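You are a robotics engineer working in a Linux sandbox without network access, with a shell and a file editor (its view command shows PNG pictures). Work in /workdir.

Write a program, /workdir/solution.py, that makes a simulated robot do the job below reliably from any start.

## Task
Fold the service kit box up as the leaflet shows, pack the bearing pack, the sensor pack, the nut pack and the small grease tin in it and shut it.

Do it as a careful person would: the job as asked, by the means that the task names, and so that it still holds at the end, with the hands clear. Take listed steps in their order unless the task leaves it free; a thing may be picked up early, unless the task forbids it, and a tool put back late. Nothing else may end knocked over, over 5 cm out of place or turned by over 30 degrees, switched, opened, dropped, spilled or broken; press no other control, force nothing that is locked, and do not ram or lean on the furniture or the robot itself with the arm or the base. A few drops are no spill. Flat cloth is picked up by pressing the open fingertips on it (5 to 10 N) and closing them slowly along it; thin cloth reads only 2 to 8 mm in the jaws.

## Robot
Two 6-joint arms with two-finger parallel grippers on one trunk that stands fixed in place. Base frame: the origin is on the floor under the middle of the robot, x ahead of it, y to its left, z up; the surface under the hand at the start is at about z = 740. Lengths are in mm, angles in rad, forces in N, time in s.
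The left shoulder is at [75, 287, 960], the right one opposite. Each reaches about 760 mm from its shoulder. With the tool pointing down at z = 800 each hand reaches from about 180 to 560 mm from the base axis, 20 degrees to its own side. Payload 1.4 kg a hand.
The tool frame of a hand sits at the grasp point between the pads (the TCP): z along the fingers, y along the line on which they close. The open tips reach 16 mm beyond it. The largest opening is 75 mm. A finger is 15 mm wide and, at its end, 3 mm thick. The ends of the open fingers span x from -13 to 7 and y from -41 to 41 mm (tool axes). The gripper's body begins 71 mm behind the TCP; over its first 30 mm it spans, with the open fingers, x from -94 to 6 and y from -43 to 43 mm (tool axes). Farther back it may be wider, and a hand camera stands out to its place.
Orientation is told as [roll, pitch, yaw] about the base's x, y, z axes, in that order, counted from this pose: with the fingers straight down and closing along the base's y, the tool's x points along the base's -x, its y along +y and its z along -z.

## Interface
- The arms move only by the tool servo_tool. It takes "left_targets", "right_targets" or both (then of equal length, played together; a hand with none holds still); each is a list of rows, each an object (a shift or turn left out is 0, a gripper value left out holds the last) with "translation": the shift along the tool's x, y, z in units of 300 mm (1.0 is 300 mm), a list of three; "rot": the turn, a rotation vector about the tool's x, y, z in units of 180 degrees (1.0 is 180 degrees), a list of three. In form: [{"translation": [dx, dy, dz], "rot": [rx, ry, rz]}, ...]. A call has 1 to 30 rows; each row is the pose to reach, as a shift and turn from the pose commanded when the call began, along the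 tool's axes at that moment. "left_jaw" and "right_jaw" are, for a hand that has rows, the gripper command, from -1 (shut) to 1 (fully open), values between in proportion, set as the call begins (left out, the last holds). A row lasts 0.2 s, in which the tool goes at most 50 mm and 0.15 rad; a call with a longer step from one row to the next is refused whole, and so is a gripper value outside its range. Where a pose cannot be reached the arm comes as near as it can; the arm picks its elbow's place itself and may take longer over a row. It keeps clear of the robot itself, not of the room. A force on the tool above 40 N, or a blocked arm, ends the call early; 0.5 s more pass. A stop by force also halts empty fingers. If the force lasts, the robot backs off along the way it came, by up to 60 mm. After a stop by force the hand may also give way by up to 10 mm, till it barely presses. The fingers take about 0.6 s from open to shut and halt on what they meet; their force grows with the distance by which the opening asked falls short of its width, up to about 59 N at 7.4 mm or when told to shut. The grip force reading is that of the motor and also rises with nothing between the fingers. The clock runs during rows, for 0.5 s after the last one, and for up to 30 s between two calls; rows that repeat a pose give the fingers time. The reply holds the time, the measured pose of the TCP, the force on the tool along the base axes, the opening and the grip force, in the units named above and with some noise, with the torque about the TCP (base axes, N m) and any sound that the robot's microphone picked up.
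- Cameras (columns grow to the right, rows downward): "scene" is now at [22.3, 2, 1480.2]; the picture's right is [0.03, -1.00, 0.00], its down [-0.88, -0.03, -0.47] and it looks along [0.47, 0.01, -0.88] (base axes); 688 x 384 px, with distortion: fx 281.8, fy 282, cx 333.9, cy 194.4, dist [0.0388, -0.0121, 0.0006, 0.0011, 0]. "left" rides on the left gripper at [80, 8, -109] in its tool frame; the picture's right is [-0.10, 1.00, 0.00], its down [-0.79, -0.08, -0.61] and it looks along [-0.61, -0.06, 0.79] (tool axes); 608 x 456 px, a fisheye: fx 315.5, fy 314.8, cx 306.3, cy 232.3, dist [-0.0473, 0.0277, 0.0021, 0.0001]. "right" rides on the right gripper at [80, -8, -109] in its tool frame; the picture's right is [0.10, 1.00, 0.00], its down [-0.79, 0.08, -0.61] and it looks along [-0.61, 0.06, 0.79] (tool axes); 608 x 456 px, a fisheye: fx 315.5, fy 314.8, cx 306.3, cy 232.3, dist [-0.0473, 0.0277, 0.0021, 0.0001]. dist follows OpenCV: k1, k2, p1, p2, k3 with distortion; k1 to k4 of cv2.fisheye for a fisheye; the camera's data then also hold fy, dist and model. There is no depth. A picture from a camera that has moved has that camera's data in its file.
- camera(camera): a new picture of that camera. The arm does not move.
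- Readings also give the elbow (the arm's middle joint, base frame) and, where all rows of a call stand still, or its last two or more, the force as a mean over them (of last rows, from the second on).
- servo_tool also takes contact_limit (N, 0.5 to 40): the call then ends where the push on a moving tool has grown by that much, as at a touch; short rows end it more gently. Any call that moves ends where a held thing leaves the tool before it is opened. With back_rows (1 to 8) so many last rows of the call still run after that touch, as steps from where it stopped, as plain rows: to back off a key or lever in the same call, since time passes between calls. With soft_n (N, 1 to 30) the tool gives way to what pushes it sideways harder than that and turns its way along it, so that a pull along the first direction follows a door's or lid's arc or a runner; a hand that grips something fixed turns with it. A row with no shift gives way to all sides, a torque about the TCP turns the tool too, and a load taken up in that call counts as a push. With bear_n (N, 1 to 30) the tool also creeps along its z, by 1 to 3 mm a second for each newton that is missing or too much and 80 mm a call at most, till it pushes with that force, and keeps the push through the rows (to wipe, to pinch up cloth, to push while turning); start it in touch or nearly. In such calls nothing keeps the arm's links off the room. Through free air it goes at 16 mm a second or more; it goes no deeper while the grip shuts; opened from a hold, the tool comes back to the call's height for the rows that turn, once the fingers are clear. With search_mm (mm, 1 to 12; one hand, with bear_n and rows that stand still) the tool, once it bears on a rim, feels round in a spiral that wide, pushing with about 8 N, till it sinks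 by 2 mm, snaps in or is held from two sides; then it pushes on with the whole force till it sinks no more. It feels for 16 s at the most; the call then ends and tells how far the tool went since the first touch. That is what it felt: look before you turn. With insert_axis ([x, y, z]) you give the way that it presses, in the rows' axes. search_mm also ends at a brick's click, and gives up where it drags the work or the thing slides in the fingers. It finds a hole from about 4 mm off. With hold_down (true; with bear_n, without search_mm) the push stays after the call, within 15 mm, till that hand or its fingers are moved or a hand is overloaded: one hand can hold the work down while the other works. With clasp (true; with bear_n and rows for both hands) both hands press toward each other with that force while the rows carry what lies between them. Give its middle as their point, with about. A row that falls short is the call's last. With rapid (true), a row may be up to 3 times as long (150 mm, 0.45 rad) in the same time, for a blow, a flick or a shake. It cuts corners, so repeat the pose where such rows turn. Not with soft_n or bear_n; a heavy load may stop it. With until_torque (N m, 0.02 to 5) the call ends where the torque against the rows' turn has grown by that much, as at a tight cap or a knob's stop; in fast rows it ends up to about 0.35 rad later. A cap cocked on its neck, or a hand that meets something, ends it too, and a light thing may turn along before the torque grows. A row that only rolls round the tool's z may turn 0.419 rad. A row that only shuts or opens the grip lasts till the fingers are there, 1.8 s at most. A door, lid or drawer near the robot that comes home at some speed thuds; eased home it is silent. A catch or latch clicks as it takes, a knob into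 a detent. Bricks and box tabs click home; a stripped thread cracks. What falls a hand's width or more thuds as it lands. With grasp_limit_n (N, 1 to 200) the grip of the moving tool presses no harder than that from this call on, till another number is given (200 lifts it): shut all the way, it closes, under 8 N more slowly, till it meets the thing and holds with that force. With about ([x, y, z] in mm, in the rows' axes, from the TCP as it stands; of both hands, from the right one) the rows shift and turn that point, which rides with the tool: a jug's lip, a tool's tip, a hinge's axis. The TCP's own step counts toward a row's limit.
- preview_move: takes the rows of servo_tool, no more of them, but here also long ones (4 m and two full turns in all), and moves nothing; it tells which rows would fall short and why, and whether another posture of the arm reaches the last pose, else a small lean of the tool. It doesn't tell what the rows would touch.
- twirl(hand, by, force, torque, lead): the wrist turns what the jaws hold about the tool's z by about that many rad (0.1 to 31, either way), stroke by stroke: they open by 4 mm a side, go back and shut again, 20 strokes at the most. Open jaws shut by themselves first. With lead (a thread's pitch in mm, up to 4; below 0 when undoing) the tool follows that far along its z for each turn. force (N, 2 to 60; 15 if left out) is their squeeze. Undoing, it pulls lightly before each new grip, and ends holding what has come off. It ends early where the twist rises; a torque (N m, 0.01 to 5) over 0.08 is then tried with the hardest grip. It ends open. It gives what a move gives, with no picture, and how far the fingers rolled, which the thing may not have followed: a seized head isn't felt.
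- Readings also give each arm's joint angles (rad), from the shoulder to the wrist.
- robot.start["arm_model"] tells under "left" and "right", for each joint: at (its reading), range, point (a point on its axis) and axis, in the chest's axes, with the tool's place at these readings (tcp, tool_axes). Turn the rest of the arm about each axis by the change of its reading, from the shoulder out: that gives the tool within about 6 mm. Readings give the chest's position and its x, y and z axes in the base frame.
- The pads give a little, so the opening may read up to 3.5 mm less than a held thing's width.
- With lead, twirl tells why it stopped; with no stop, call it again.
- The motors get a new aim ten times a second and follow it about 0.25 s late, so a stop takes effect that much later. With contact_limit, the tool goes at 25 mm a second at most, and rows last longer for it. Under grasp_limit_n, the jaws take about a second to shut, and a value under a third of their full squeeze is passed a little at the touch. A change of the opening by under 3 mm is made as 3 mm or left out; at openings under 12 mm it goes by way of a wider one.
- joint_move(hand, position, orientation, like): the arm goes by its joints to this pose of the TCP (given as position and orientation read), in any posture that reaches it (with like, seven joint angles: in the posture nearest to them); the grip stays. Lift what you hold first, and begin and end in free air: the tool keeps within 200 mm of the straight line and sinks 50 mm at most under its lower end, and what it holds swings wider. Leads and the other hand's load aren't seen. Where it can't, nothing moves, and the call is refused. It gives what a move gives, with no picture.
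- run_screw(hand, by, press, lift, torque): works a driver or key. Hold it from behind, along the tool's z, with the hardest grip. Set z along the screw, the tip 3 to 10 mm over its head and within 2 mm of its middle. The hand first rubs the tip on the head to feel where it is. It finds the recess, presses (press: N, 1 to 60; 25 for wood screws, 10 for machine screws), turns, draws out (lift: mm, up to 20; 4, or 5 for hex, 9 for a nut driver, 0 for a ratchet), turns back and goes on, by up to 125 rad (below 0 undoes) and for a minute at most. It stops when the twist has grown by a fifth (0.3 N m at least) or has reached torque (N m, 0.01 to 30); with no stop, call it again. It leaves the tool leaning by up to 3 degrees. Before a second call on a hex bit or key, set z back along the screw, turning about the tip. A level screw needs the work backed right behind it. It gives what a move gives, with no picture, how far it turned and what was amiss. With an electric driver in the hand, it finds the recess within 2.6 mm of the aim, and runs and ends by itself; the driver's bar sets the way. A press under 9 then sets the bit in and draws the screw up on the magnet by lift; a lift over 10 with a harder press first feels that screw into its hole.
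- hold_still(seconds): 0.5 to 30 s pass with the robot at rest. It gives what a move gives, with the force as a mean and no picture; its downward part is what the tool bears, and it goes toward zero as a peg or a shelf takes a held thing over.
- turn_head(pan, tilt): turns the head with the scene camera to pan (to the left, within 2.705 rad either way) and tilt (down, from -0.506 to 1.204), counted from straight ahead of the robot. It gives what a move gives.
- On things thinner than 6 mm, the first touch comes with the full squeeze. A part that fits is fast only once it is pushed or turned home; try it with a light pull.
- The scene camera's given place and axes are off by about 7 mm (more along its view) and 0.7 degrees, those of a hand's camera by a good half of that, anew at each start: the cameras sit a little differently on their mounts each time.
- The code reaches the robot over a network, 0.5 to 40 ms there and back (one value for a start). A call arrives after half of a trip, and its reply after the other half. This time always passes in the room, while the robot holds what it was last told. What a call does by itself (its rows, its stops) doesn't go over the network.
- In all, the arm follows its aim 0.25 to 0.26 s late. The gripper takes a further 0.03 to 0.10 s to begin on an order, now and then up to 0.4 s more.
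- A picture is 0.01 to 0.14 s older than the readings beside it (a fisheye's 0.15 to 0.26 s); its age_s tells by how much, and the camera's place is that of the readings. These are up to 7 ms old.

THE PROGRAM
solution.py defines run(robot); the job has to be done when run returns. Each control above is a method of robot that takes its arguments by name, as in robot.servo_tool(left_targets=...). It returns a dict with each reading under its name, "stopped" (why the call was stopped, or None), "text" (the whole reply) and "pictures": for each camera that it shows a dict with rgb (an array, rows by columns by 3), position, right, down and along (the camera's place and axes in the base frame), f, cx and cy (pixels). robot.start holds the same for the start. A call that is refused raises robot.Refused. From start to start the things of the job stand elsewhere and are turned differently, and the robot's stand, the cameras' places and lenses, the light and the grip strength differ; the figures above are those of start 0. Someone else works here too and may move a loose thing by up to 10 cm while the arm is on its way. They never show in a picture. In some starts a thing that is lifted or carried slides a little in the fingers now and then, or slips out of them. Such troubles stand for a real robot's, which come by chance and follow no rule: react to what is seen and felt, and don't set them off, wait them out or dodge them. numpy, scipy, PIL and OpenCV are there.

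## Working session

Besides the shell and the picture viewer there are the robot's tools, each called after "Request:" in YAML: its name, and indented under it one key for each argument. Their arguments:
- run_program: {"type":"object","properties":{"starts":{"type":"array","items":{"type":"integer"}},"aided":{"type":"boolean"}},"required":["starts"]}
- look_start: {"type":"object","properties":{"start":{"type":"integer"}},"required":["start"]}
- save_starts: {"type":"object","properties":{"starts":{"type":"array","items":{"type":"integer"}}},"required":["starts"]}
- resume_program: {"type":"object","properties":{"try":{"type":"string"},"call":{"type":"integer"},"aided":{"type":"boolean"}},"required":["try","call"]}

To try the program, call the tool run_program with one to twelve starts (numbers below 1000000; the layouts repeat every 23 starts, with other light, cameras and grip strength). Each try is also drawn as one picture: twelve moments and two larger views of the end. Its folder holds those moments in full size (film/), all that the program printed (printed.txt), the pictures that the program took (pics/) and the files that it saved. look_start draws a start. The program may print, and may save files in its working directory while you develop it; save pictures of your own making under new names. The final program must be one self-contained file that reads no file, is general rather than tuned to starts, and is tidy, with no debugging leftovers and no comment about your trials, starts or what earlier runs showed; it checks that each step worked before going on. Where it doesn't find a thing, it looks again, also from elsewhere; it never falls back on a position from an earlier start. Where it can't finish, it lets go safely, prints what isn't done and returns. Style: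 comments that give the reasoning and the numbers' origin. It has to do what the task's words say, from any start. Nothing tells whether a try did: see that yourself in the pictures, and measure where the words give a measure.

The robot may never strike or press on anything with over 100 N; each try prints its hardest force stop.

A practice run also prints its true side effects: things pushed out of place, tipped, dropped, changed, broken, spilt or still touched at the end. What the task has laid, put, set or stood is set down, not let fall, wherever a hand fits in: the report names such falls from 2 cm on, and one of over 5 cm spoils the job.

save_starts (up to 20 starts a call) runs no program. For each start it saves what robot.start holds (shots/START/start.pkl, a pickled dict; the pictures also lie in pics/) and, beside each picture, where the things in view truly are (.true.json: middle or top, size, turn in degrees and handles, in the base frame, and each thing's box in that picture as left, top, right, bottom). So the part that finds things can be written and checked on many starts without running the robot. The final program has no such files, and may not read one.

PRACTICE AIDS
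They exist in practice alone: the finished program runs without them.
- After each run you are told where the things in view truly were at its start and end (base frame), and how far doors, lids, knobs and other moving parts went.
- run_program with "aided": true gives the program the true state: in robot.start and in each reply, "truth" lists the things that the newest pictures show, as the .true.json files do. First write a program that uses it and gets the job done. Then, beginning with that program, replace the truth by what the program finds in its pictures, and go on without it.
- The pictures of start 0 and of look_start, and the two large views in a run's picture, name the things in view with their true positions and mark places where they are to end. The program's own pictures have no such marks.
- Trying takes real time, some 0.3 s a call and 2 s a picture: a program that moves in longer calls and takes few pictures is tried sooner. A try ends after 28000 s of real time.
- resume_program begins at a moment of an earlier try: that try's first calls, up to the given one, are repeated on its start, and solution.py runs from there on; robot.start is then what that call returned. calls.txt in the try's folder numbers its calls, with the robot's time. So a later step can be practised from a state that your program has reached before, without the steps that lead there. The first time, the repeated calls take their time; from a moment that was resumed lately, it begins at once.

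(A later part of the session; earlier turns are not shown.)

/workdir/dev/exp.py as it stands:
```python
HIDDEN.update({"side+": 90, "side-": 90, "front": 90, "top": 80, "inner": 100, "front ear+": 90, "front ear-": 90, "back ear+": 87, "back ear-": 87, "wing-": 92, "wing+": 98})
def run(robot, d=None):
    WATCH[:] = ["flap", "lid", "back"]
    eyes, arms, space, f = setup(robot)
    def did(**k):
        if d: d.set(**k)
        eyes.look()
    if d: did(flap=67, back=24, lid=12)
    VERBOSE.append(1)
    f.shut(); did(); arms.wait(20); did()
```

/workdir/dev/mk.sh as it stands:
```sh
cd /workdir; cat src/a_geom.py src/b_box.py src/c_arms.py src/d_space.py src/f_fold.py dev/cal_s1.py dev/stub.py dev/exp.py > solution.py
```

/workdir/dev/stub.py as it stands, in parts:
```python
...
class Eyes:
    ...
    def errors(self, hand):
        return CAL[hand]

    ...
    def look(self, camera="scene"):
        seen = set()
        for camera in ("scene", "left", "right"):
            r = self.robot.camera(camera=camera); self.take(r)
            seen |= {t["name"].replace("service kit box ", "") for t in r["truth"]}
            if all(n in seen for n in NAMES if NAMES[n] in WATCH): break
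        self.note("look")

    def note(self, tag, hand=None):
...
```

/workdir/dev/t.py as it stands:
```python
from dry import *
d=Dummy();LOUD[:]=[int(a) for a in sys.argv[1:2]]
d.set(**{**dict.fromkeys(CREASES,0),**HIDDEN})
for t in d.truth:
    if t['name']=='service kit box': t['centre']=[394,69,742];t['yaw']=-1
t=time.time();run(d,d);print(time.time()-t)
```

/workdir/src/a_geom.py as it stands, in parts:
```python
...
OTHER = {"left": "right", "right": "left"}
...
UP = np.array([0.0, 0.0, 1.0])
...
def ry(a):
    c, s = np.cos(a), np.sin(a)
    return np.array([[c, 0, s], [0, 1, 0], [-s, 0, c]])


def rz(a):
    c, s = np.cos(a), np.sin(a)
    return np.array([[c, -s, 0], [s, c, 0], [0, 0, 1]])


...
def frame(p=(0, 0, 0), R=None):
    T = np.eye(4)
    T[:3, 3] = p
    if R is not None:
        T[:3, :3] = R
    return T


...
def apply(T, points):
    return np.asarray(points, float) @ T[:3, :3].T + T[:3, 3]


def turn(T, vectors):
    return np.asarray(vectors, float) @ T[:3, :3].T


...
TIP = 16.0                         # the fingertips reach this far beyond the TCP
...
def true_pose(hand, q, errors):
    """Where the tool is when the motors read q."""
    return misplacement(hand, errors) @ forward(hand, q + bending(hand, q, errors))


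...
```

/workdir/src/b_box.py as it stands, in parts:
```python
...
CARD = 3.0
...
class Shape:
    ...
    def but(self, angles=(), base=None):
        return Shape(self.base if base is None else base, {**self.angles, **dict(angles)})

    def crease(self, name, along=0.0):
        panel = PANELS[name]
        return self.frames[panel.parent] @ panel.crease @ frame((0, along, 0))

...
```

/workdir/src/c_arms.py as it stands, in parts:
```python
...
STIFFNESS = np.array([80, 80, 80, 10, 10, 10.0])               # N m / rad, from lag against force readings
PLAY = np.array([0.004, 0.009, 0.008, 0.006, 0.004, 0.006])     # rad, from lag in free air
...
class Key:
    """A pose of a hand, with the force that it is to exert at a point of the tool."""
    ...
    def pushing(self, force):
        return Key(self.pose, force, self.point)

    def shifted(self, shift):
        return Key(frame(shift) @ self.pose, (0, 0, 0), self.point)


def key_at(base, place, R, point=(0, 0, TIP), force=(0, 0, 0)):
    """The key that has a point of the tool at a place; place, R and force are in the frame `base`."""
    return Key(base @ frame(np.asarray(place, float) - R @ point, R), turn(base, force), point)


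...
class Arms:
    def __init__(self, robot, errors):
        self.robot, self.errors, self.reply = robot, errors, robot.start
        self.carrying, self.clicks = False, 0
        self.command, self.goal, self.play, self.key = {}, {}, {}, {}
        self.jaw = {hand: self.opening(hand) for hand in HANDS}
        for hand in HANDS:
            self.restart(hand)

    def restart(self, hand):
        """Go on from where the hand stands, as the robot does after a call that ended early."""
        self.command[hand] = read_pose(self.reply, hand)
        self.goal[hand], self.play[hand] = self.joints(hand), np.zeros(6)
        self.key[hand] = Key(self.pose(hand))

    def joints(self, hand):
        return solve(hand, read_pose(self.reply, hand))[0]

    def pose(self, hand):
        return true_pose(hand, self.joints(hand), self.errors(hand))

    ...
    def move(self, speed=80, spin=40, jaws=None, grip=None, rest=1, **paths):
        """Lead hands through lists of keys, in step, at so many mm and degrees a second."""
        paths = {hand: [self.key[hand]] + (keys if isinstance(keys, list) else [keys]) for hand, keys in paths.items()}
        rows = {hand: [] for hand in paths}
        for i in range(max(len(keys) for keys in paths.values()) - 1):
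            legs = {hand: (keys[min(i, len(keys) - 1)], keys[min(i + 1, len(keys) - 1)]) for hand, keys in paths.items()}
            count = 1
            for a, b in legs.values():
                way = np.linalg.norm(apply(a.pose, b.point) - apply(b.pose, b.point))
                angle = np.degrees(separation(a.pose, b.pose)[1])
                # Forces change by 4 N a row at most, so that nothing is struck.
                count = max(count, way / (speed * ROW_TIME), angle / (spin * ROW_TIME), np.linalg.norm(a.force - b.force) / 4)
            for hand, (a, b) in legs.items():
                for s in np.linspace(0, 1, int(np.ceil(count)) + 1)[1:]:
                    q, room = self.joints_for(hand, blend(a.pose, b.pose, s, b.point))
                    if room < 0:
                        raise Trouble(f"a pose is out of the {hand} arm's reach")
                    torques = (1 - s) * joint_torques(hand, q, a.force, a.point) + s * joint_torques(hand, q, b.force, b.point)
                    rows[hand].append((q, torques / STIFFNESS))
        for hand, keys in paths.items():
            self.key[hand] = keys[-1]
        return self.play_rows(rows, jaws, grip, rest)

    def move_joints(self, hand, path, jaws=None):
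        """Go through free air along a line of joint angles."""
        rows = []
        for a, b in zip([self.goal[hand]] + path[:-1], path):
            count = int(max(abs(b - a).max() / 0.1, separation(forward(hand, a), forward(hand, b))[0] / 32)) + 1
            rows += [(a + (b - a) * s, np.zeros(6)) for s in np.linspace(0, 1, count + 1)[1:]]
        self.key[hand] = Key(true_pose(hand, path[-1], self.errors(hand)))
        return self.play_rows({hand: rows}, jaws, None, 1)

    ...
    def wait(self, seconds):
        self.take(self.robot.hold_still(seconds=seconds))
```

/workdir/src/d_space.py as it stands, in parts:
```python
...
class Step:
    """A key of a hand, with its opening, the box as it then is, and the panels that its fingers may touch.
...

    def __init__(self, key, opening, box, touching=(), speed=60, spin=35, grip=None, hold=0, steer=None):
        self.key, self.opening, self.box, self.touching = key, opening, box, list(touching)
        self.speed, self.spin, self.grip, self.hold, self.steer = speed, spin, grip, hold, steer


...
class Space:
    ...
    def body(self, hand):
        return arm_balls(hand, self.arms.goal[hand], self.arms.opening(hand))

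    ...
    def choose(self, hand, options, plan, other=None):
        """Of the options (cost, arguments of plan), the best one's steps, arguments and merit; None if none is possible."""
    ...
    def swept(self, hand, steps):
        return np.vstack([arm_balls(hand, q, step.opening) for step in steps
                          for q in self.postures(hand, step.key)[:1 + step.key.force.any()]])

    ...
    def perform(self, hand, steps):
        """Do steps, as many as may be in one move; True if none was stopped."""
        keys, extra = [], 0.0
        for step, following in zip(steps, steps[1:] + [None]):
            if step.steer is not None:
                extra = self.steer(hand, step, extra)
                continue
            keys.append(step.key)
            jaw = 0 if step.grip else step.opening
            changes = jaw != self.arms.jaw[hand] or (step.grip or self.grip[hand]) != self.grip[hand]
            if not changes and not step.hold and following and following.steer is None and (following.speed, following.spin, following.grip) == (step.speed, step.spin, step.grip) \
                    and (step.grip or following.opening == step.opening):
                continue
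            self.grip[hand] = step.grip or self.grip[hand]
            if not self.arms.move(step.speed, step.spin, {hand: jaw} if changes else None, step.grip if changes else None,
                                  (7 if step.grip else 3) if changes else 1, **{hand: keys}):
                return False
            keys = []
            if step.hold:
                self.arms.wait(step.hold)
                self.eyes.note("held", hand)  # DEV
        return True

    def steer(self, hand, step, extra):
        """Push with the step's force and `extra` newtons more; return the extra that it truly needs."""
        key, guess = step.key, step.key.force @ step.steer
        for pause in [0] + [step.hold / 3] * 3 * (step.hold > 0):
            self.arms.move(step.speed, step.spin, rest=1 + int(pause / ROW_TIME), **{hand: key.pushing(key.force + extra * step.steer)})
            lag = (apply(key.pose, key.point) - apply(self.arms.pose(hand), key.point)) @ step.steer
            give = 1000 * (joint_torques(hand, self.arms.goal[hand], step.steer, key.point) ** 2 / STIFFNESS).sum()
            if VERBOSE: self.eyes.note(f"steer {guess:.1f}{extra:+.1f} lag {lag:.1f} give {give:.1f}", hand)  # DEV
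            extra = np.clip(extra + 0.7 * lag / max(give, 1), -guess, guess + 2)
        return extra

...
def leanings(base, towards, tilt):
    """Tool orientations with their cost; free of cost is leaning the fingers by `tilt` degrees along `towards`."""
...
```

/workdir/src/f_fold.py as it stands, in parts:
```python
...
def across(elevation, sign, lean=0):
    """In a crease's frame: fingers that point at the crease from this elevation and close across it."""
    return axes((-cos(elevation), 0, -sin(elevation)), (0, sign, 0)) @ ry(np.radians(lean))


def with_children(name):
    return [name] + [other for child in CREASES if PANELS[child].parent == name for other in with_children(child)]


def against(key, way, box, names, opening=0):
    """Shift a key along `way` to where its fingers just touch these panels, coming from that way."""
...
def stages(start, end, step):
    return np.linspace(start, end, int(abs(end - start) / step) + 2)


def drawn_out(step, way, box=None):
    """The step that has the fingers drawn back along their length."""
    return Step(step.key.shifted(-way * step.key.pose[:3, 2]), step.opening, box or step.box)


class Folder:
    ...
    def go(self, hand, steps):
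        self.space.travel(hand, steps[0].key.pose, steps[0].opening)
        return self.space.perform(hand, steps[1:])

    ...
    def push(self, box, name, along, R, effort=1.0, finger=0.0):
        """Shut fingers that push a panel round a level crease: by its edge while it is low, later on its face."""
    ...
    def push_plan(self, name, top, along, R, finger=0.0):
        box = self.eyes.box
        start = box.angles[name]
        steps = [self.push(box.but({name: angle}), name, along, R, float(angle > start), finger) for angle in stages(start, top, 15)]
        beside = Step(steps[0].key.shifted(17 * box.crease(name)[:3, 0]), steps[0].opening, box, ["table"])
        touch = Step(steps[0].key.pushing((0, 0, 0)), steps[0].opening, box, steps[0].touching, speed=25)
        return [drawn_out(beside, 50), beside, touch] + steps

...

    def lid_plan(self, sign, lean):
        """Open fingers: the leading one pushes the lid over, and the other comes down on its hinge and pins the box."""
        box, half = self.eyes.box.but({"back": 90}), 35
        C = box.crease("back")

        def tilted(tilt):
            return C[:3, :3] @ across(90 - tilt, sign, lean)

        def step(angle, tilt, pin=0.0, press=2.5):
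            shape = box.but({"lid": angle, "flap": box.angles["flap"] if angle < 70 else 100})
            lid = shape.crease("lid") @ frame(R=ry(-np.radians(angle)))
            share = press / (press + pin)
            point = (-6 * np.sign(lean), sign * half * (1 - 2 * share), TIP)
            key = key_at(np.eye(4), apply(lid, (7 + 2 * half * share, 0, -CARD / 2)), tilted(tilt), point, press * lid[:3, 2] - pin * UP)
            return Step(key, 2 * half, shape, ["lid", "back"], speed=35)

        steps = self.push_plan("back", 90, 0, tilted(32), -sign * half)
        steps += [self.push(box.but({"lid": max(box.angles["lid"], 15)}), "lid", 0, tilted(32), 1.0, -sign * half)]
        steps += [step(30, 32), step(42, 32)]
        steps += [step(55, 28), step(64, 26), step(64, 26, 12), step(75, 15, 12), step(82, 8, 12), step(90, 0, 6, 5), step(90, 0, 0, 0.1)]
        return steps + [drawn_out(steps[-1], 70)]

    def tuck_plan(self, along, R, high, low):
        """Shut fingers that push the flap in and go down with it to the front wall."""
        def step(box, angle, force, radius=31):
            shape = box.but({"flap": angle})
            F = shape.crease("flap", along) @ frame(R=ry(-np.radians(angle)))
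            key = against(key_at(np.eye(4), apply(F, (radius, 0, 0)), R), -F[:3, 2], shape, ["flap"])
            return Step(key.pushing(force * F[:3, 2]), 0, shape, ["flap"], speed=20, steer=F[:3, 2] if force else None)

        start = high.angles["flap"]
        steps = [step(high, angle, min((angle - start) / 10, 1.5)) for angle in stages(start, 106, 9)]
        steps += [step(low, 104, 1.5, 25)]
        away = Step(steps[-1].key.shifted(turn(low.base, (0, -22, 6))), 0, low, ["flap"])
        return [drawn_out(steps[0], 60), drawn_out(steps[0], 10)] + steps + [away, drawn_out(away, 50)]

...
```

View /workdir/pics/a.png

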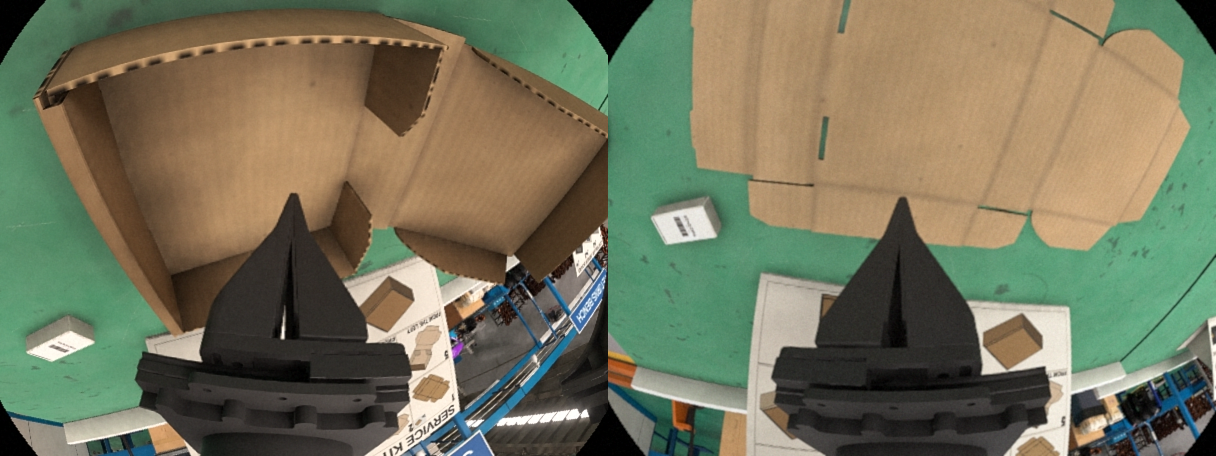

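```bash
cd /workdir; python3 - <<'E'
s=open('src/c_arms.py').read()
s=s.replace("self.command, self.goal, self.play, self.key = {}, {}, {}, {}","self.command, self.goal, self.play, self.trim, self.key = {}, {}, {}, {}, {}")
s=s.replace("self.goal[hand], self.play[hand] = self.joints(hand), np.zeros(6)","self.goal[hand], self.play[hand], self.trim[hand] = self.joints(hand), np.zeros(6), np.zeros(6)")
s=s.replace("rows[hand].append((q, torques / STIFFNESS))","rows[hand].append((q, torques / STIFFNESS + self.trim[hand]))")
s=s.replace('''        self.key[hand] = Key(true_pose(hand, path[-1], self.errors(hand)))
''','''        self.key[hand], self.trim[hand] = Key(true_pose(hand, path[-1], self.errors(hand))), np.zeros(6)
''')
s=s.replace('''    def move_joints(self''','''    def lag(self, hand):
        key = self.key[hand]
        return apply(key.pose, key.point) - apply(self.pose(hand), key.point)

    def settle(self, hand, tries=3):
        """Aim past the key by what the hand lags behind it, so that it gets there against friction and light loads."""
        for _ in range(tries):
            if np.linalg.norm(self.lag(hand)) < 1:
                break
            self.trim[hand] = np.clip(self.trim[hand] + 0.8 * (self.goal[hand] - self.joints(hand)), -10 * PLAY - 0.03, 10 * PLAY + 0.03)
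            self.move(**{hand: self.key[hand]})

    def move_joints(self''')
open('src/c_arms.py','w').write(s)
s=open('src/d_space.py').read()
s=s.replace("hold=0, steer=None):","hold=0, steer=None, exact=False):").replace("self.hold, self.steer = speed, spin, grip, hold, steer","self.hold, self.steer, self.exact = speed, spin, grip, hold, steer, exact")
s=s.replace("if not changes and not step.hold and following","if not changes and not step.hold and not step.exact and following")
s=s.replace('''            keys = []
            if step.hold:''','''            keys = []
            if step.exact:
                self.arms.settle(hand)
                if VERBOSE: self.eyes.note("exact", hand)  # DEV
            if step.hold:''')
s=s.replace("lag = (apply(key.pose, key.point) - apply(self.arms.pose(hand), key.point)) @ step.steer","lag = self.arms.lag(hand) @ step.steer")
s=s.replace("if VERBOSE: self.eyes.note(f\"steer","if len(VERBOSE) > 1: self.eyes.note(f\"steer")
open('src/d_space.py','w').write(s)
s=open('src/f_fold.py').read()
a=s.index('    def tuck_plan')
s=s[:a]+'''    def tuck_plan(self, along, sign, lean, dip, high):
        """The upper fingertip pushes the flap in; the lower one, under its edge, keeps the lid from giving way instead."""
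        C = high.crease("front")

        def step(lid, angle, dip, opening, radius=32, off=0):
            shape = high.but({"lid": lid, "flap": angle})
            F = shape.crease("flap", along) @ frame(R=ry(-np.radians(angle)))
            R = C[:3, :3] @ across(dip, sign, lean)
            upper = np.sign(R[2, 1]) * opening / 2
            key = key_at(np.eye(4), apply(F, (radius, 0, -CARD / 2 - off)), R, (-6 * np.sign(lean), upper, TIP))
            return Step(key, opening, shape, ["flap", "lid"] + with_children("front"), speed=20, exact=True)

        lid, start = high.angles["lid"], high.angles["flap"]
        steps = [step(lid, start, dip, 14, off=6)] + [step(lid, angle, dip, 14) for angle in stages(start, 106, 14)[1:]]
        steps += [step(lid, 106, 40, 0, off=2), step(70, 106, 40, 0, off=2), step(76, 106, 40, 0, 26, off=2)]
        away = Step(steps[-1].key.shifted(turn(high.base, (0, -22, 6))), 0, steps[-1].box, ["flap"])
        return [drawn_out(steps[0], 50)] + steps + [away, drawn_out(away, 50)]

    def shut(self):
        space = self.space
        options = [(abs(lean) / 3, (sign, lean)) for sign in (1, -1) for lean in (0, -12, 12, -24, 24)]
        hand = "left"
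        other = OTHER[hand]
        steps, arguments, merit = space.choose(hand, options, self.lid_plan)
        early, late = steps[:-8], steps[-8:]
        options = [(abs(lean) / 2 + abs(along) / 10 + abs(elevation - 42), (along, sign, lean, elevation, [step.box for step in early[-2:]]))
                   for along in (0, -30, 30) for sign in (1, -1) for lean in (0, -15, 15) for elevation in (42, 35)]
        holding, a, m = space.choose(other, options, self.corner_plan, space.swept(hand, early[-3:]))
        self.go(other, holding[:-2])
        self.go(hand, early)
        self.eyes.note("half", hand)  # DEV
        space.perform(other, holding[-2:])
        space.perform(hand, late[:2])
        self.eyes.look(); self.eyes.note("pinned", hand)  # DEV
        if self.eyes.box.angles["lid"] < 30: self.eyes.box = late[1].box  # DEV
        options = [(abs(lean) / 2 + abs(along) / 10 + dip - 16, (along, sign, lean, dip, self.eyes.box))
                   for along in (0, -30, 30) for sign in (1, -1) for lean in (0, -15, 15) for dip in (16, 22)]
        tuck, b, n = space.choose(other, options, self.tuck_plan, space.swept(hand, late[1:4]))
        print(arguments, merit, a[:4], m, b[:4], n)  # DEV
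        self.go(other, tuck[:-4])
        for lid, finger in zip(late[2:4], tuck[-4:-2]):
            self.arms.move(20, **{hand: lid.key, other: finger.key})
            self.arms.settle(other)
            self.eyes.note("in", other)  # DEV
        space.perform(hand, late[4:5])
        self.eyes.note("deeper", other)  # DEV
        space.perform(other, tuck[-2:])
        self.eyes.note("free", other)  # DEV
        space.perform(hand, late[5:6])
        self.eyes.note("home", hand)  # DEV
        self.arms.wait(12)
        self.eyes.note("home", hand)  # DEV
        space.perform(hand, late[6:])
'''
s=s.replace("steps += [step(55, 28), step(64, 26), step(64, 26, 12), step(75, 15, 12), step(82, 8, 12), step(90, 0, 6, 5), step(90, 0, 0, 0.1)]",
"steps += [step(55, 28), step(62, 28), step(62, 28, 12), step(69, 21, 12), step(75, 15, 12), step(80, 10, 12), step(90, 0, 6, 6), step(90, 0, 0, 0.1)]")
open('src/f_fold.py','w').write(s)
E
sh dev/mk.sh; cd dev; python3 t.py 3 2>&1 | tail -22 | cut -c1-200
```

```text
look 0s 394,69,-1,0| s-=90 s+=90 fe-=90 fe+=90 be-=87 be+=87 f=90 t=80 i=100 w-=92 w+=98
look 0s 394,69,-1,0| s-=90 s+=90 fe-=90 fe+=90 be-=87 be+=87 f=90 t=80 i=100 b=24 l=12 fl=67 w-=92 w+=98
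half 28s 394,69,-1,0| b=24 l=12 fl=67 | l [-1.2 11.9 91.6] want [-0.  14.5 97.6] rot [ 0.5  0.6 -0.1] F [-0.4 -1.  -0.7] w 70.0 0.1
look 32s 394,69,-1,0| s-=90 s+=90 fe-=90 fe+=90 be-=87 be+=87 f=90 t=80 i=100 b=24 l=12 fl=67 w-=92 w+=98
pinned 32s 394,69,-1,0| b=24 l=12 fl=67 | l [-35.3  81.9  24.1] want [-0.  60.6 62.5] rot [ 6.6  6.9 -0.1] F [-0.4 -1.  -0.7] w 70.0 0.1
(1, -12) 34.56572058460527 (0, -1, 0, 42) 44.68523523252675 (0, -1, 0, 16) 38.581535422485246
exact 38s 394,69,-1,0| b=24 l=12 fl=67 | r [  0.3 -78.8 104.7] want [  0.  -79.2 105. ] rot [-0.  0. -0.] F [ 0.2 -0.8 -0.3] w 13.999999999999998 0.1
exact 39s 394,69,-1,0| b=24 l=12 fl=67 | r [  0.2 -70.   94.7] want [  0.  -70.4  95. ] rot [-0.  0. -0.] F [ 0.2 -0.8 -0.3] w 13.999999999999998 0.1
exact 40s 394,69,-1,0| b=24 l=12 fl=67 | r [  0.2 -64.   90.6] want [  0.  -64.4  91. ] rot [-0.  0. -0.] F [ 0.2 -0.8 -0.3] w 13.999999999999998 0.1
exact 41s 394,69,-1,0| b=24 l=12 fl=67 | r [  0.2 -57.3  88. ] want [  0.  -57.7  88.3] rot [-0.  0. -0.] F [ 0.2 -0.8 -0.3] w 13.999999999999998 0.1
exact 45s 394,69,-1,0| b=24 l=12 fl=67 | r [  0.  -59.6  89. ] want [  0.  -59.6  88.8] rot [ 0. -0.  0.] F [ 0.2 -0.8 -0.3] w 0.0 0.1
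in 49s 394,69,-1,0| b=24 l=12 fl=67 | r [ -0.2 -63.6  69.1] want [  0.  -63.4  69.4] rot [-0.   0.1 -0. ] F [ 0.2 -0.8 -0.3] w 0.0 0.1
in 50s 394,69,-1,0| b=24 l=12 fl=67 | r [ -0.2 -64.8  60.3] want [ -0.  -64.6  60.7] rot [-0.   0.1 -0. ] F [ 0.2 -0.8 -0.3] w 0.0 0.1
deeper 51s 394,69,-1,0| b=24 l=12 fl=67 | r [ -0.2 -64.8  60.3] want [ -0.  -64.6  60.7] rot [-0.   0.1 -0. ] F [ 0.2 -0.8 -0.3] w 0.0 0.1
free 53s 394,69,-1,0| b=24 l=12 fl=67 | r [   1.4 -124.5  105.7] want [  -0.  -124.9   98.8] rot [ 0.2 -0.5 -0. ] F [ 0.2 -0.8 -0.3] w 0.0 0.1
home 54s 394,69,-1,0| b=24 l=12 fl=67 | l [-20.4  46.4  25.9] want [ 0.  34.7 53.7] rot [3.2 4.6 0.2] F [-0.4 -1.  -0.7] w 70.0 0.1
home 66s 394,69,-1,0| b=24 l=12 fl=67 | l [-20.4  46.4  25.9] want [ 0.  34.7 53.7] rot [3.2 4.6 0.2] F [-0.4 -1.  -0.7] w 70.0 0.1
look 69s 394,69,-1,0| s-=90 s+=90 fe-=90 fe+=90 be-=87 be+=87 f=90 t=80 i=100 b=24 l=12 fl=67 w-=92 w+=98
look 89s 394,69,-1,0| s-=90 s+=90 fe-=90 fe+=90 be-=87 be+=87 f=90 t=80 i=100 b=24 l=12 fl=67 w-=92 w+=98
0.28893256187438965
```

Request:
resume_program:
  try: "055_start1"
  call: 261
  aided: true

```text
start 1: the program ran to its end; ended at 977 s after 55 calls; force stops 0; side effects: kit box lid is still touched; picture: runs/057_start1/film.png
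truly, at the start (base frame, mm): service kit box middle [389.0, 69.0, 741.0], turned -3.0 degrees; bearing pack middle [422.0, -259.0, 749.0], turned 171.0 degrees; service kit box inside top [389.0, 71.0, 743.0], turned -3.0 degrees; sensor pack middle [522.0, -142.0, 749.0], turned 13.0 degrees; nut pack middle [259.0, -225.0, 749.0], turned 166.0 degrees; small grease tin middle [281.0, -153.0, 749.0], turned -7.0 degrees; service kit box left side middle [272.0, 75.0, 741.0], turned to 0.0 degrees (shut 90.0, open 0.0); service kit box left front ear middle [267.0, -28.0, 741.0], turned to -0.0 degrees (shut 90.0, open 0.0); service kit box left back ear middle [277.0, 176.0, 741.0], turned to 0.0 degrees (shut 90.0, open 0.0); service kit box front wall middle [384.0, -33.0, 741.0], turned to -0.0 degrees (shut 90.0, open 0.0); service kit box wall top middle [383.0, -62.0, 741.0], turned to -0.0 degrees (shut 90.0, open 0.0); service kit box back wall middle [394.0, 171.0, 741.0], turned to -0.0 degrees (shut 90.0, open 0.0); service kit box inner wall middle [382.0, -90.0, 741.0], turned to -0.0 degrees (shut 90.0, open 0.0); service kit box left lid wing middle [292.0, 276.0, 741.0], turned to 0.0 degrees (shut 90.0, open 0.0); service kit box right side middle [506.0, 64.0, 741.0], turned to 0.0 degrees (shut 90.0, open 0.0); service kit box right front ear middle [501.0, -39.0, 741.0], turned to -0.0 degrees (shut 90.0, open 0.0)
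truly, at the end (base frame, mm): service kit box middle [394.0, 69.0, 742.0], turned 0.0 degrees; bearing pack middle [422.0, -259.0, 749.0], turned 171.0 degrees; service kit box inside top [394.0, 71.0, 743.0], turned 0.0 degrees; sensor pack middle [522.0, -142.0, 749.0], turned 13.0 degrees; nut pack middle [259.0, -225.0, 749.0], turned 166.0 degrees; small grease tin middle [281.0, -153.0, 749.0], turned -7.0 degrees; service kit box lid middle [394.0, 97.0, 837.0], turned to 59.5 degrees (shut 90.0, open 0.0); service kit box lid flap middle [394.0, 21.0, 879.0], turned to 44.8 degrees (shut 90.0, open 0.0); service kit box wall top middle [393.0, -4.0, 793.0], turned to 79.0 degrees (shut 90.0, open 0.0); service kit box front wall middle [393.0, -7.0, 767.0], turned to 89.6 degrees (shut 90.0, open 0.0); service kit box inner wall middle [394.0, 0.0, 769.0], turned to 100.0 degrees (shut 90.0, open 0.0); service kit box right lid wing middle [479.0, 82.0, 824.0], turned to 97.0 degrees (shut 90.0, open 0.0); service kit box left lid wing middle [308.0, 83.0, 824.0], turned to 92.1 degrees (shut 90.0, open 0.0); service kit box left front ear middle [331.0, -3.0, 768.0], turned to 89.6 degrees (shut 90.0, open 0.0); service kit box back wall middle [395.0, 150.0, 767.0], turned to 81.8 degrees (shut 90.0, open 0.0); service kit box right back ear middle [458.0, 143.0, 767.0], turned to 89.0 degrees (shut 90.0, open 0.0)
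truly, parts that move: service kit box left side turns from 90 (shut) to 0 (open) degrees: 0 at the start, 0 to 88.7 on the way, 88.7 at the end; service kit box left front ear turns from 90 (shut) to 0 (open) degrees: -0 at the start, -0 to 90.9 on the way, 89.6 at the end; service kit box left back ear turns from 90 (shut) to 0 (open) degrees: 0 at the start, 0 to 91.4 on the way, 90.9 at the end; service kit box front wall turns from 90 (shut) to 0 (open) degrees: -0 at the start, -0 to 90.6 on the way, 89.6 at the end; service kit box wall top turns from 90 (shut) to 0 (open) degrees: -0 at the start, -0 to 79.1 on the way, 79 at the end; service kit box back wall turns from 90 (shut) to 0 (open) degrees: -0 at the start, -0 to 90.5 on the way, 81.8 at the end; service kit box inner wall turns from 90 (shut) to 0 (open) degrees: -0 at the start, -0 to 100 on the way, 100 at the end; service kit box left lid wing turns from 90 (shut) to 0 (open) degrees: 0 at the start, 0 to 92.4 on the way, 92.1 at the end
look 875s 394,65,-1,0| s-=89 s+=89 fe-=90 be-=88 be+=88 f=90 t=79 i=100 b=24 fl=67
half 902s 394,65,-1,0| b=90 l=54 fl=67 | l [  0.8   8.8 102.6] want [ 0.  14.5 97.6] rot [-1.1  0.1 -0.1] F [-0.4 -0.6  2.1] w 69.9 0.5
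look 906s 394,65,-1,0| s-=89 s+=89 fe-=90 be-=90 be+=90 f=90 t=79 i=100 b=90 l=68 fl=67 w-=92 w+=98
pinned 906s 394,65,-1,0| b=90 l=68 fl=67 | l [ 1.1 55.1 62.7] want [ 0.  60.6 62.5] rot [-0.3 -0.5 -0.1] F [-0.9 -0.3 13. ] w 69.4 0.1
(1, 0) 38.10554112979116 (0, -1, 0, 42) 44.72008915701038 (0, -1, 0, 16) 37.321458718487264
exact 914s 394,65,-1,0| b=90 l=74 fl=67 | r [  2.3 -84.   87.9] want [  0.  -84.2  87.6] rot [ 0.2 -0.  -0.2] F [-1.  -0.5  0.4] w 14.1 0.1
exact 916s 394,65,-1,0| b=89 l=78 fl=67 | r [ -0.1 -74.6  78.4] want [  0.  -74.5  78.6] rot [-0.   0.3 -0.3] F [-0.3 -0.5  1.4] w 14.1 0.0
exact 920s 394,65,-1,0| b=88 l=80 fl=70 | r [ -0.1 -69.5  74.6] want [  0.  -68.1  75.2] rot [-0.1  0.5  0.2] F [-0.5 -5.   1.1] w 14.1 0.8
exact 924s 394,67,0,1| b=87 l=82 fl=67 | r [  1.3 -64.4  75.5] want [  0.  -61.1  73.4] rot [ 0.5  0.5 -0. ] F [ -2.1 -15.    4.6] w 14.1 0.1
exact 929s 395,69,1,4| b=87 l=82 fl=67 | r [  2.8 -62.1  73.2] want [  0.  -63.1  73.6] rot [ 0.4 -0.6 -0.1] F [-0.5 -6.4  1. ] w 0.0 9.7
in 933s 395,70,0,2| b=87 l=82 fl=67 | r [  2.  -63.5  68.2] want [  0.  -63.8  68.7] rot [ 0.1 -0.3 -0.1] F [ 1.4 -7.1  0.5] w 0.0 10.4
in 937s 394,71,0,0| b=87 l=82 fl=67 | r [  0.2 -64.1  62.5] want [  0.  -65.   59.9] rot [0.7 0.2 0. ] F [ 0.6 -8.7  3.9] w 0.0 10.2
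deeper 938s 394,71,0,0| b=87 l=83 fl=65 | r [  0.3 -64.9  61.2] want [  0.  -65.   59.9] rot [ 0.3  0.2 -0.1] F [ 2.  -7.4  2.1] w 0.0 9.6
free 940s 394,71,0,0| b=88 l=83 fl=59 | r [ -11.1 -108.6  102.4] want [   0.  -125.3   98.1] rot [2.  0.8 2.3] F [0.4 0.1 0. ] w 0.0 10.6
home 941s 394,71,0,0| b=90 l=86 fl=31 | l [ 2.  33.8 56.6] want [ 0.  34.7 53.7] rot [-1.2  0.   0.2] F [-1.1  2.2  9.6] w 69.8 0.1
home 953s 394,71,0,0| b=90 l=87 fl=26 | l [ 1.9 33.9 55.9] want [ 0.  34.7 53.7] rot [-1.2  0.   0.2] F [-0.3  1.8  9.7] w 69.8 0.0
look 956s 394,69,0,0| s-=89 s+=89 fe-=90 be-=91 be+=89 f=90 t=79 i=100 b=82 l=60 fl=45 w-=92 w+=97
look 977s 394,69,0,0| s-=89 s+=89 fe-=90 be-=91 be+=89 f=90 t=79 i=100 b=82 l=60 fl=45 w-=92 w+=97
```

```bash
cd /workdir; python3 - <<'E'
s=open('src/f_fold.py').read()
a=s.index('    def lid_plan')
s=s[:a]+'''    def lid_plan(self, along, R):
        """Shut fingers that push the back wall upright and the lid over, short of the flap meeting the front wall."""
        box = self.eyes.box.but({"back": 90})
        steps = self.push_plan("back", 90, along, R)
        for angle in stages(max(box.angles["lid"], 15), 72, 15):
            steps.append(self.push(box.but({"lid": angle}), "lid", along, R))
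        steps[-1].hold = 10
        steps += [Step(step.key.pushing((0, 0, 0)), 0, step.box, step.touching) for step in steps[-2:-5:-1]]
        return steps + [drawn_out(steps[-1], 40)]

    def bend_lid(self):
        space, hand = self.space, "left"
        other = OTHER[hand]
        options = [(cost + abs(along) / 10, (along, R)) for along in (0, -30, 30)
                   for cost, R in leanings(np.eye(4), -self.eyes.box.base[:3, 1], 20)]
        steps, arguments, merit = space.choose(hand, options, self.lid_plan)
        boxes = [step.box for step in steps[-7:-4]]
        options = [(abs(lean) / 2 + abs(along) / 10 + abs(elevation - 36), (along, sign, lean, elevation, boxes))
                   for along in (0, -30, 30) for sign in (1, -1) for lean in (0, -15, 15) for elevation in (42, 35, 28)]
        holding, a, m = space.choose(other, options, self.corner_plan, space.swept(hand, steps[-7:-4]))
        print(arguments[0], arguments[1][:, [0, 2]].T.round(1).tolist(), merit, a[:4], m)  # DEV
        self.go(other, holding[:-2])
        self.go(hand, steps)
        space.perform(other, holding[-2:])

    def backstop_plan(self, sign, lean, dip):
        """Open fingers side by side behind the back wall."""
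        box = self.eyes.box
        C = box.crease("back")
        F = C @ frame(R=ry(-np.radians(box.angles["back"])))
        R = C[:3, :3] @ across(dip, 1, lean) @ rz(sign * np.pi / 2)
        key = against(key_at(np.eye(4), apply(F, (30, 0, 0)), R), C[:3, 0], box, ["back"], 60)
        steps = [Step(key.shifted(C[:3, 0] * way), 60, box, ["back"], speed=25, exact=True) for way in (8, 0)]
        return [drawn_out(steps[0], 50)] + steps + [drawn_out(steps[0], 50)]

    def tuck_plan(self, along, sign, lean):
        """Shut fingertips on the flap's face draw the lid down, and bend the flap in before it meets the front wall."""
        box = self.eyes.box
        back, start = box.angles["back"], box.angles["flap"]
        high = 180 - back - box.angles["lid"]

        def step(slope, angle, dip, radius=31):
            shape = box.but({"back": max(back, 83), "lid": 180 - max(back, 83) - slope, "flap": angle}) if slope < high else box
            F = shape.crease("flap", along) @ frame(R=ry(-np.radians(angle)))
            R = box.crease("front")[:3, :3] @ across(dip, sign, lean)
            key = against(key_at(np.eye(4), apply(F, (radius, 0, 0)), R), -F[:3, 2], shape, ["flap"])
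            return Step(key, 0, shape, ["flap", "lid"] + with_children("front"), speed=20, exact=True)

        steps = [step(high, start, 55)] + [step(slope, start + 8 * (high - slope) / (high - 32), 55) for slope in stages(high, 32, 10)[1:]]
        steps += [step(27, 84, 48), step(24, 93, 42), step(21, 101, 38), step(17, 102, 36), step(13, 100, 36, 27)]
        away = Step(steps[-1].key.shifted(turn(box.base, (0, -22, 6))), 0, steps[-1].box, ["flap"])
        return [drawn_out(steps[0], 50), drawn_out(steps[0], 8)] + steps + [away, drawn_out(away, 50)]

    def press_plan(self, R):
        box = self.eyes.box.but({"back": 90, "lid": 90, "flap": 90})
        key = key_at(box.base, (0, -40, 53.5), box.base[:3, :3].T @ R, force=(0, 0, -8))
        return [Step(key.shifted(60 * UP), 0, box), Step(key.shifted(28 * UP), 0, box), Step(key.shifted((0, 0, 0)), 0, box, ["lid"], speed=20, exact=True),
                Step(key, 0, box, ["lid"], speed=20, hold=10), Step(key.shifted(70 * UP), 0, box)]

    def shut(self):
        space, hand = self.space, "left"
        other = OTHER[hand]
        options = [(abs(lean) / 2 + abs(dip - 55) / 2, (sign, lean, dip)) for sign in (1, -1) for lean in (0, -15, 15) for dip in (55, 45, 65)]
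        stop, a, m = space.choose(hand, options, self.backstop_plan)
        options = [(abs(lean) / 2 + abs(along) / 10, (along, sign, lean)) for along in (0, -20, 20) for sign in (1, -1) for lean in (0, -15, 15)]
        tuck, b, n = space.choose(other, options, self.tuck_plan, space.swept(hand, stop))
        print(a, m, b, n)  # DEV
        self.go(hand, stop[:-1])
        self.go(other, tuck[:2])
        for step in tuck[2:-2]:
            space.perform(other, [step])
            self.arms.settle(hand)
        self.eyes.note("stop", hand)  # DEV
        space.perform(other, tuck[-2:])
        self.eyes.look()
        if self.eyes.box.angles["lid"] < 70: return  # DEV
        options = [(cost, (R,)) for cost, R in leanings(np.eye(4), UP, 0)]
        self.go(other, space.choose(other, options, self.press_plan, space.body(hand))[0])
        self.eyes.look()
        space.perform(hand, stop[-1:])
'''
open('src/f_fold.py','w').write(s)
e=open('dev/exp.py').read()
e=e[:e.index('    VERBOSE.append(1)')]+'''    VERBOSE.append(1)
    f.bend_lid(); did(back=76, lid=45)
    f.shut(); did(); arms.wait(20); did()
'''
open('dev/exp.py','w').write(e)
E
sh dev/mk.sh; cd dev; python3 t.py 3 2>&1 | tail -22 | cut -c1-200
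```

```text
look 0s 394,69,-1,0| s-=90 s+=90 fe-=90 fe+=90 be-=87 be+=87 f=90 t=80 i=100 w-=92 w+=98
look 0s 394,69,-1,0| s-=90 s+=90 fe-=90 fe+=90 be-=87 be+=87 f=90 t=80 i=100 b=24 l=12 fl=67 w-=92 w+=98
NO right corner_plan [0, -1, 0, 35] 62/50 66/26 67/20 34/21 34/20 34/-5(flap,-54) 67/-5(flap,-54) 63/24
NO right corner_plan [-30, -1, 0, 35] 63/39 67/14 69/5 35/3 35/3 35/-5(flap,-54) 69/-5(flap,-54) 64/24
NO right corner_plan [30, -1, 0, 35] 61/50 65/14 66/5 34/3 34/3 34/-5(flap,-54) 66/-5(flap,-54) 62/24
Traceback (most recent call last):
  File "/workdir/dev/t.py", line 6, in <module>
    t=time.time();run(d,d);print(time.time()-t)
                  ~~~^^^^^
  File "<string>", line 1213, in run
  File "<string>", line 1063, in bend_lid
TypeError: cannot unpack non-iterable NoneType object
```

```bash
cd /workdir; python3 - <<'E'
s=open('src/f_fold.py').read()
s=s.replace('''        for angle in stages(max(box.angles["lid"], 15), 72, 15):
''','''        for angle in (15, 30, 45, 58, 68, 77):
''').replace('''        steps[-1].hold = 10
        steps += [Step(step.key.pushing((0, 0, 0)), 0, step.box, step.touching) for step in steps[-2:-5:-1]]''','''        steps[-1].hold = 18
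        steps += [Step(step.key.pushing((0, 0, 0)), 0, step.box, step.touching) for step in steps[-2:-6:-1]]''')
s=s.replace("boxes = [step.box for step in steps[-7:-4]]","boxes = [step.box for step in steps[-10:-7]]").replace("space.swept(hand, steps[-7:-4]))","space.swept(hand, steps[-10:-7]))")
s=s.replace('''        self.go(hand, steps)
        space.perform(other, holding[-2:])
''','''        self.go(hand, steps[:-7])
        self.eyes.note("half", hand)  # DEV
        space.perform(other, holding[-2:])
        space.perform(hand, steps[-7:])
''')
open('src/f_fold.py','w').write(s)
E
sh dev/mk.sh; cd dev; python3 t.py 3 2>&1 | tail -22 | cut -c1-200
```

```text
look 0s 394,69,-1,0| s-=90 s+=90 fe-=90 fe+=90 be-=87 be+=87 f=90 t=80 i=100 w-=92 w+=98
look 0s 394,69,-1,0| s-=90 s+=90 fe-=90 fe+=90 be-=87 be+=87 f=90 t=80 i=100 b=24 l=12 fl=67 w-=92 w+=98
0 [[-0.7, -0.7, 0.1], [0.1, -0.2, -1.0]] 36.53046921494953 (0, -1, 0, 35) 43.80848742288049
half 29s 394,69,-1,0| b=24 l=12 fl=67 | l [ -2.4  -6.4 102.5] want [ -0.   -6.5 108. ] rot [0.4 0.5 0.2] F [-0.4 -1.  -0.7] w 0.0 0.1
look 59s 394,69,-1,0| s-=90 s+=90 fe-=90 fe+=90 be-=87 be+=87 f=90 t=80 i=100 b=76 l=45 fl=67 w-=92 w+=98
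(-1, 0, 55) 28.5644006669973 (0, -1, 0) 30.128052193507074
exact 66s 394,69,-1,0| b=76 l=45 fl=67 | l [-0.2 98.7 30.5] want [ 0.  98.8 30.6] rot [-0.  0.  0.] F [-0.4 -1.  -0.7] w 60.0 0.1
exact 68s 394,69,-1,0| b=76 l=45 fl=67 | l [ 0.3 90.8 31.2] want [ 0.  90.8 30.6] rot [-0.  -0.1  0. ] F [-0.4 -1.  -0.7] w 60.0 0.1
exact 76s 394,69,-1,0| b=76 l=45 fl=67 | r [ -0.1 -15.7 171. ] want [ -0.  -15.7 171.3] rot [-0.  0. -0.] F [ 0.2 -0.8 -0.3] w 0.0 0.1
exact 80s 394,69,-1,0| b=76 l=45 fl=67 | r [  0.1 -38.9 153.1] want [ -0.  -38.9 152.8] rot [ 0. -0.  0.] F [ 0.2 -0.8 -0.3] w 0.0 0.1
exact 84s 394,69,-1,0| b=76 l=45 fl=67 | r [ -0.  -52.4 130.6] want [ -0.  -52.4 130.9] rot [-0.  0. -0.] F [ 0.2 -0.8 -0.3] w 0.0 0.1
exact 86s 394,69,-1,0| b=76 l=45 fl=67 | r [ -0.2 -62.4 106.8] want [ -0.  -62.2 107.7] rot [-0.1  0.1 -0. ] F [ 0.2 -0.8 -0.3] w 0.0 0.1
exact 87s 394,69,-1,0| b=76 l=45 fl=67 | r [ -0.2 -62.8  91.2] want [  0.  -63.   91.8] rot [-0.1  0.6 -0.5] F [ 0.2 -0.8 -0.3] w 0.0 0.1
exact 89s 394,69,-1,0| b=76 l=45 fl=67 | r [ -0.3 -60.7  81.3] want [  0.  -60.9  81.8] rot [-0.1  0.6 -0.5] F [ 0.2 -0.8 -0.3] w 0.0 0.1
exact 90s 394,69,-1,0| b=76 l=45 fl=67 | r [ -0.3 -58.2  72.5] want [  0.  -58.3  73. ] rot [-0.1  0.7 -0.4] F [ 0.2 -0.8 -0.3] w 0.0 0.1
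exact 91s 394,69,-1,0| b=76 l=45 fl=67 | r [ -0.3 -58.9  62.5] want [  0.  -59.1  63. ] rot [-0.1  0.7 -0.4] F [ 0.2 -0.8 -0.3] w 0.0 0.1
exact 92s 394,69,-1,0| b=76 l=45 fl=67 | r [ -0.3 -60.6  56.3] want [  0.  -60.4  57.2] rot [-0.1  0.1 -0. ] F [ 0.2 -0.8 -0.3] w 0.0 0.1
stop 92s 394,69,-1,0| b=76 l=45 fl=67 | l [ 0.3 90.8 31.2] want [ 0.  90.8 30.6] rot [-0.  -0.1  0. ] F [-0.4 -1.  -0.7] w 60.0 0.1
look 94s 394,69,-1,0| s-=90 s+=90 fe-=90 fe+=90 be-=87 be+=87 f=90 t=80 i=100 b=76 l=45 fl=67 w-=92 w+=98
look 94s 394,69,-1,0| s-=90 s+=90 fe-=90 fe+=90 be-=87 be+=87 f=90 t=80 i=100 b=76 l=45 fl=67 w-=92 w+=98
look 114s 394,69,-1,0| s-=90 s+=90 fe-=90 fe+=90 be-=87 be+=87 f=90 t=80 i=100 b=76 l=45 fl=67 w-=92 w+=98
1.8422276973724365
```

```bash
cd /workdir; python3 - <<'E'
s=open('src/f_fold.py').read()
s=s.replace('''        box = self.eyes.box
        C = box.crease("back")
        F = C @''','''        box = self.eyes.box.but({"back": max(self.eyes.box.angles["back"], 83)})
        C = box.crease("back")
        F = C @''').replace("for way in (8, 0)]","for way in (12, 0)]")
open('src/f_fold.py','w').write(s)
E
sh dev/mk.sh; cd dev; python3 t.py 3 2>&1 | tail -2 | cut -c1-200
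```

```text
look 115s 394,69,-1,0| s-=90 s+=90 fe-=90 fe+=90 be-=87 be+=87 f=90 t=80 i=100 b=76 l=45 fl=67 w-=92 w+=98
1.8226702213287354
```

Request:
resume_program:
  try: "055_start1"
  call: 261
  aided: true

```text
start 1: the program crashed; ended at 936 s after 31 calls; force stops 0; side effects: kit box flap is still touched; picture: runs/058_start1/film.png
truly, at the start (base frame, mm): service kit box middle [389.0, 69.0, 741.0], turned -3.0 degrees; bearing pack middle [422.0, -259.0, 749.0], turned 171.0 degrees; service kit box inside top [389.0, 71.0, 743.0], turned -3.0 degrees; sensor pack middle [522.0, -142.0, 749.0], turned 13.0 degrees; nut pack middle [259.0, -225.0, 749.0], turned 166.0 degrees; small grease tin middle [281.0, -153.0, 749.0], turned -7.0 degrees; service kit box left side middle [272.0, 75.0, 741.0], turned to 0.0 degrees (shut 90.0, open 0.0); service kit box left front ear middle [267.0, -28.0, 741.0], turned to -0.0 degrees (shut 90.0, open 0.0); service kit box left back ear middle [277.0, 176.0, 741.0], turned to 0.0 degrees (shut 90.0, open 0.0); service kit box front wall middle [384.0, -33.0, 741.0], turned to -0.0 degrees (shut 90.0, open 0.0); service kit box wall top middle [383.0, -62.0, 741.0], turned to -0.0 degrees (shut 90.0, open 0.0); service kit box back wall middle [394.0, 171.0, 741.0], turned to -0.0 degrees (shut 90.0, open 0.0); service kit box inner wall middle [382.0, -90.0, 741.0], turned to -0.0 degrees (shut 90.0, open 0.0); service kit box left lid wing middle [292.0, 276.0, 741.0], turned to 0.0 degrees (shut 90.0, open 0.0); service kit box right side middle [506.0, 64.0, 741.0], turned to 0.0 degrees (shut 90.0, open 0.0); service kit box right front ear middle [501.0, -39.0, 741.0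], turned to -0.0 degrees (shut 90.0, open 0.0)
truly, at the end (base frame, mm): service kit box middle [393.0, 64.0, 742.0], turned -1.0 degrees; bearing pack middle [422.0, -259.0, 749.0], turned 171.0 degrees; service kit box inside top [393.0, 66.0, 743.0], turned -1.0 degrees; sensor pack middle [522.0, -142.0, 749.0], turned 13.0 degrees; nut pack middle [259.0, -225.0, 749.0], turned 166.0 degrees; small grease tin middle [281.0, -153.0, 749.0], turned -7.0 degrees; service kit box lid flap middle [394.0, 108.0, 924.0], turned to 67.1 degrees (shut 90.0, open 0.0); service kit box wall top middle [392.0, -9.0, 793.0], turned to 79.1 degrees (shut 90.0, open 0.0); service kit box front wall middle [392.0, -13.0, 767.0], turned to 89.5 degrees (shut 90.0, open 0.0); service kit box inner wall middle [392.0, -6.0, 769.0], turned to 99.9 degrees (shut 90.0, open 0.0); service kit box lid middle [395.0, 149.0, 853.0], turned to 49.7 degrees (shut 90.0, open 0.0); service kit box left front ear middle [330.0, -8.0, 768.0], turned to 89.6 degrees (shut 90.0, open 0.0); service kit box left lid wing middle [308.0, 130.0, 850.0], turned to 92.4 degrees (shut 90.0, open 0.0); service kit box right lid wing middle [479.0, 128.0, 850.0], turned to 97.6 degrees (shut 90.0, open 0.0); service kit box left side middle [301.0, 65.0, 767.0], turned to 88.7 degrees (shut 90.0, open 0.0); service kit box right side middle [485.0, 63.0, 767.0], turned to 88.7 degrees (shut 90.0, open 0.0)
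truly, parts that move: service kit box left side turns from 90 (shut) to 0 (open) degrees: 0 at the start, 0 to 88.7 on the way, 88.7 at the end; service kit box left front ear turns from 90 (shut) to 0 (open) degrees: -0 at the start, -0 to 89.6 on the way, 89.6 at the end; service kit box left back ear turns from 90 (shut) to 0 (open) degrees: 0 at the start, 0 to 87.9 on the way, 87.9 at the end; service kit box front wall turns from 90 (shut) to 0 (open) degrees: -0 at the start, -0 to 89.6 on the way, 89.5 at the end; service kit box wall top turns from 90 (shut) to 0 (open) degrees: -0 at the start, -0 to 79.1 on the way, 79.1 at the end; service kit box back wall turns from 90 (shut) to 0 (open) degrees: -0 at the start, -0 to 90.5 on the way, 90.5 at the end; service kit box inner wall turns from 90 (shut) to 0 (open) degrees: -0 at the start, -0 to 99.9 on the way, 99.9 at the end; service kit box left lid wing turns from 90 (shut) to 0 (open) degrees: 0 at the start, 0 to 92.4 on the way, 92.4 at the end
look 875s 394,65,-1,0| s-=89 s+=89 fe-=90 be-=88 be+=88 f=90 t=79 i=100 b=24 fl=67
0 [[-0.7, -0.7, 0.1], [0.1, -0.2, -1.0]] 36.53046921494942 (0, -1, 0, 35) 43.80845245890079
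half 906s 394,65,-1,0| b=90 l=57 fl=67 | l [  2.3  -8.5 110.3] want [  0.   -6.5 108. ] rot [-0.2 -0.4  0.4] F [0.3 1.7 1.1] w 0.0 21.1
look 936s 393,64,-1,0| s-=89 s+=89 fe-=90 be-=88 be+=88 f=90 t=79 i=100 b=90 l=50 fl=67 w-=92 w+=98
Traceback (most recent call last):
  File "solution.py", line 1216, in run
    f.shut(); did(); arms.wait(20); did()
    ~~~~~~^^
  File "solution.py", line 1109, in shut
    stop, a, m = space.choose(hand, options, self.backstop_plan)
    ^^^^^^^^^^
TypeError: cannot unpack non-iterable NoneType object
```

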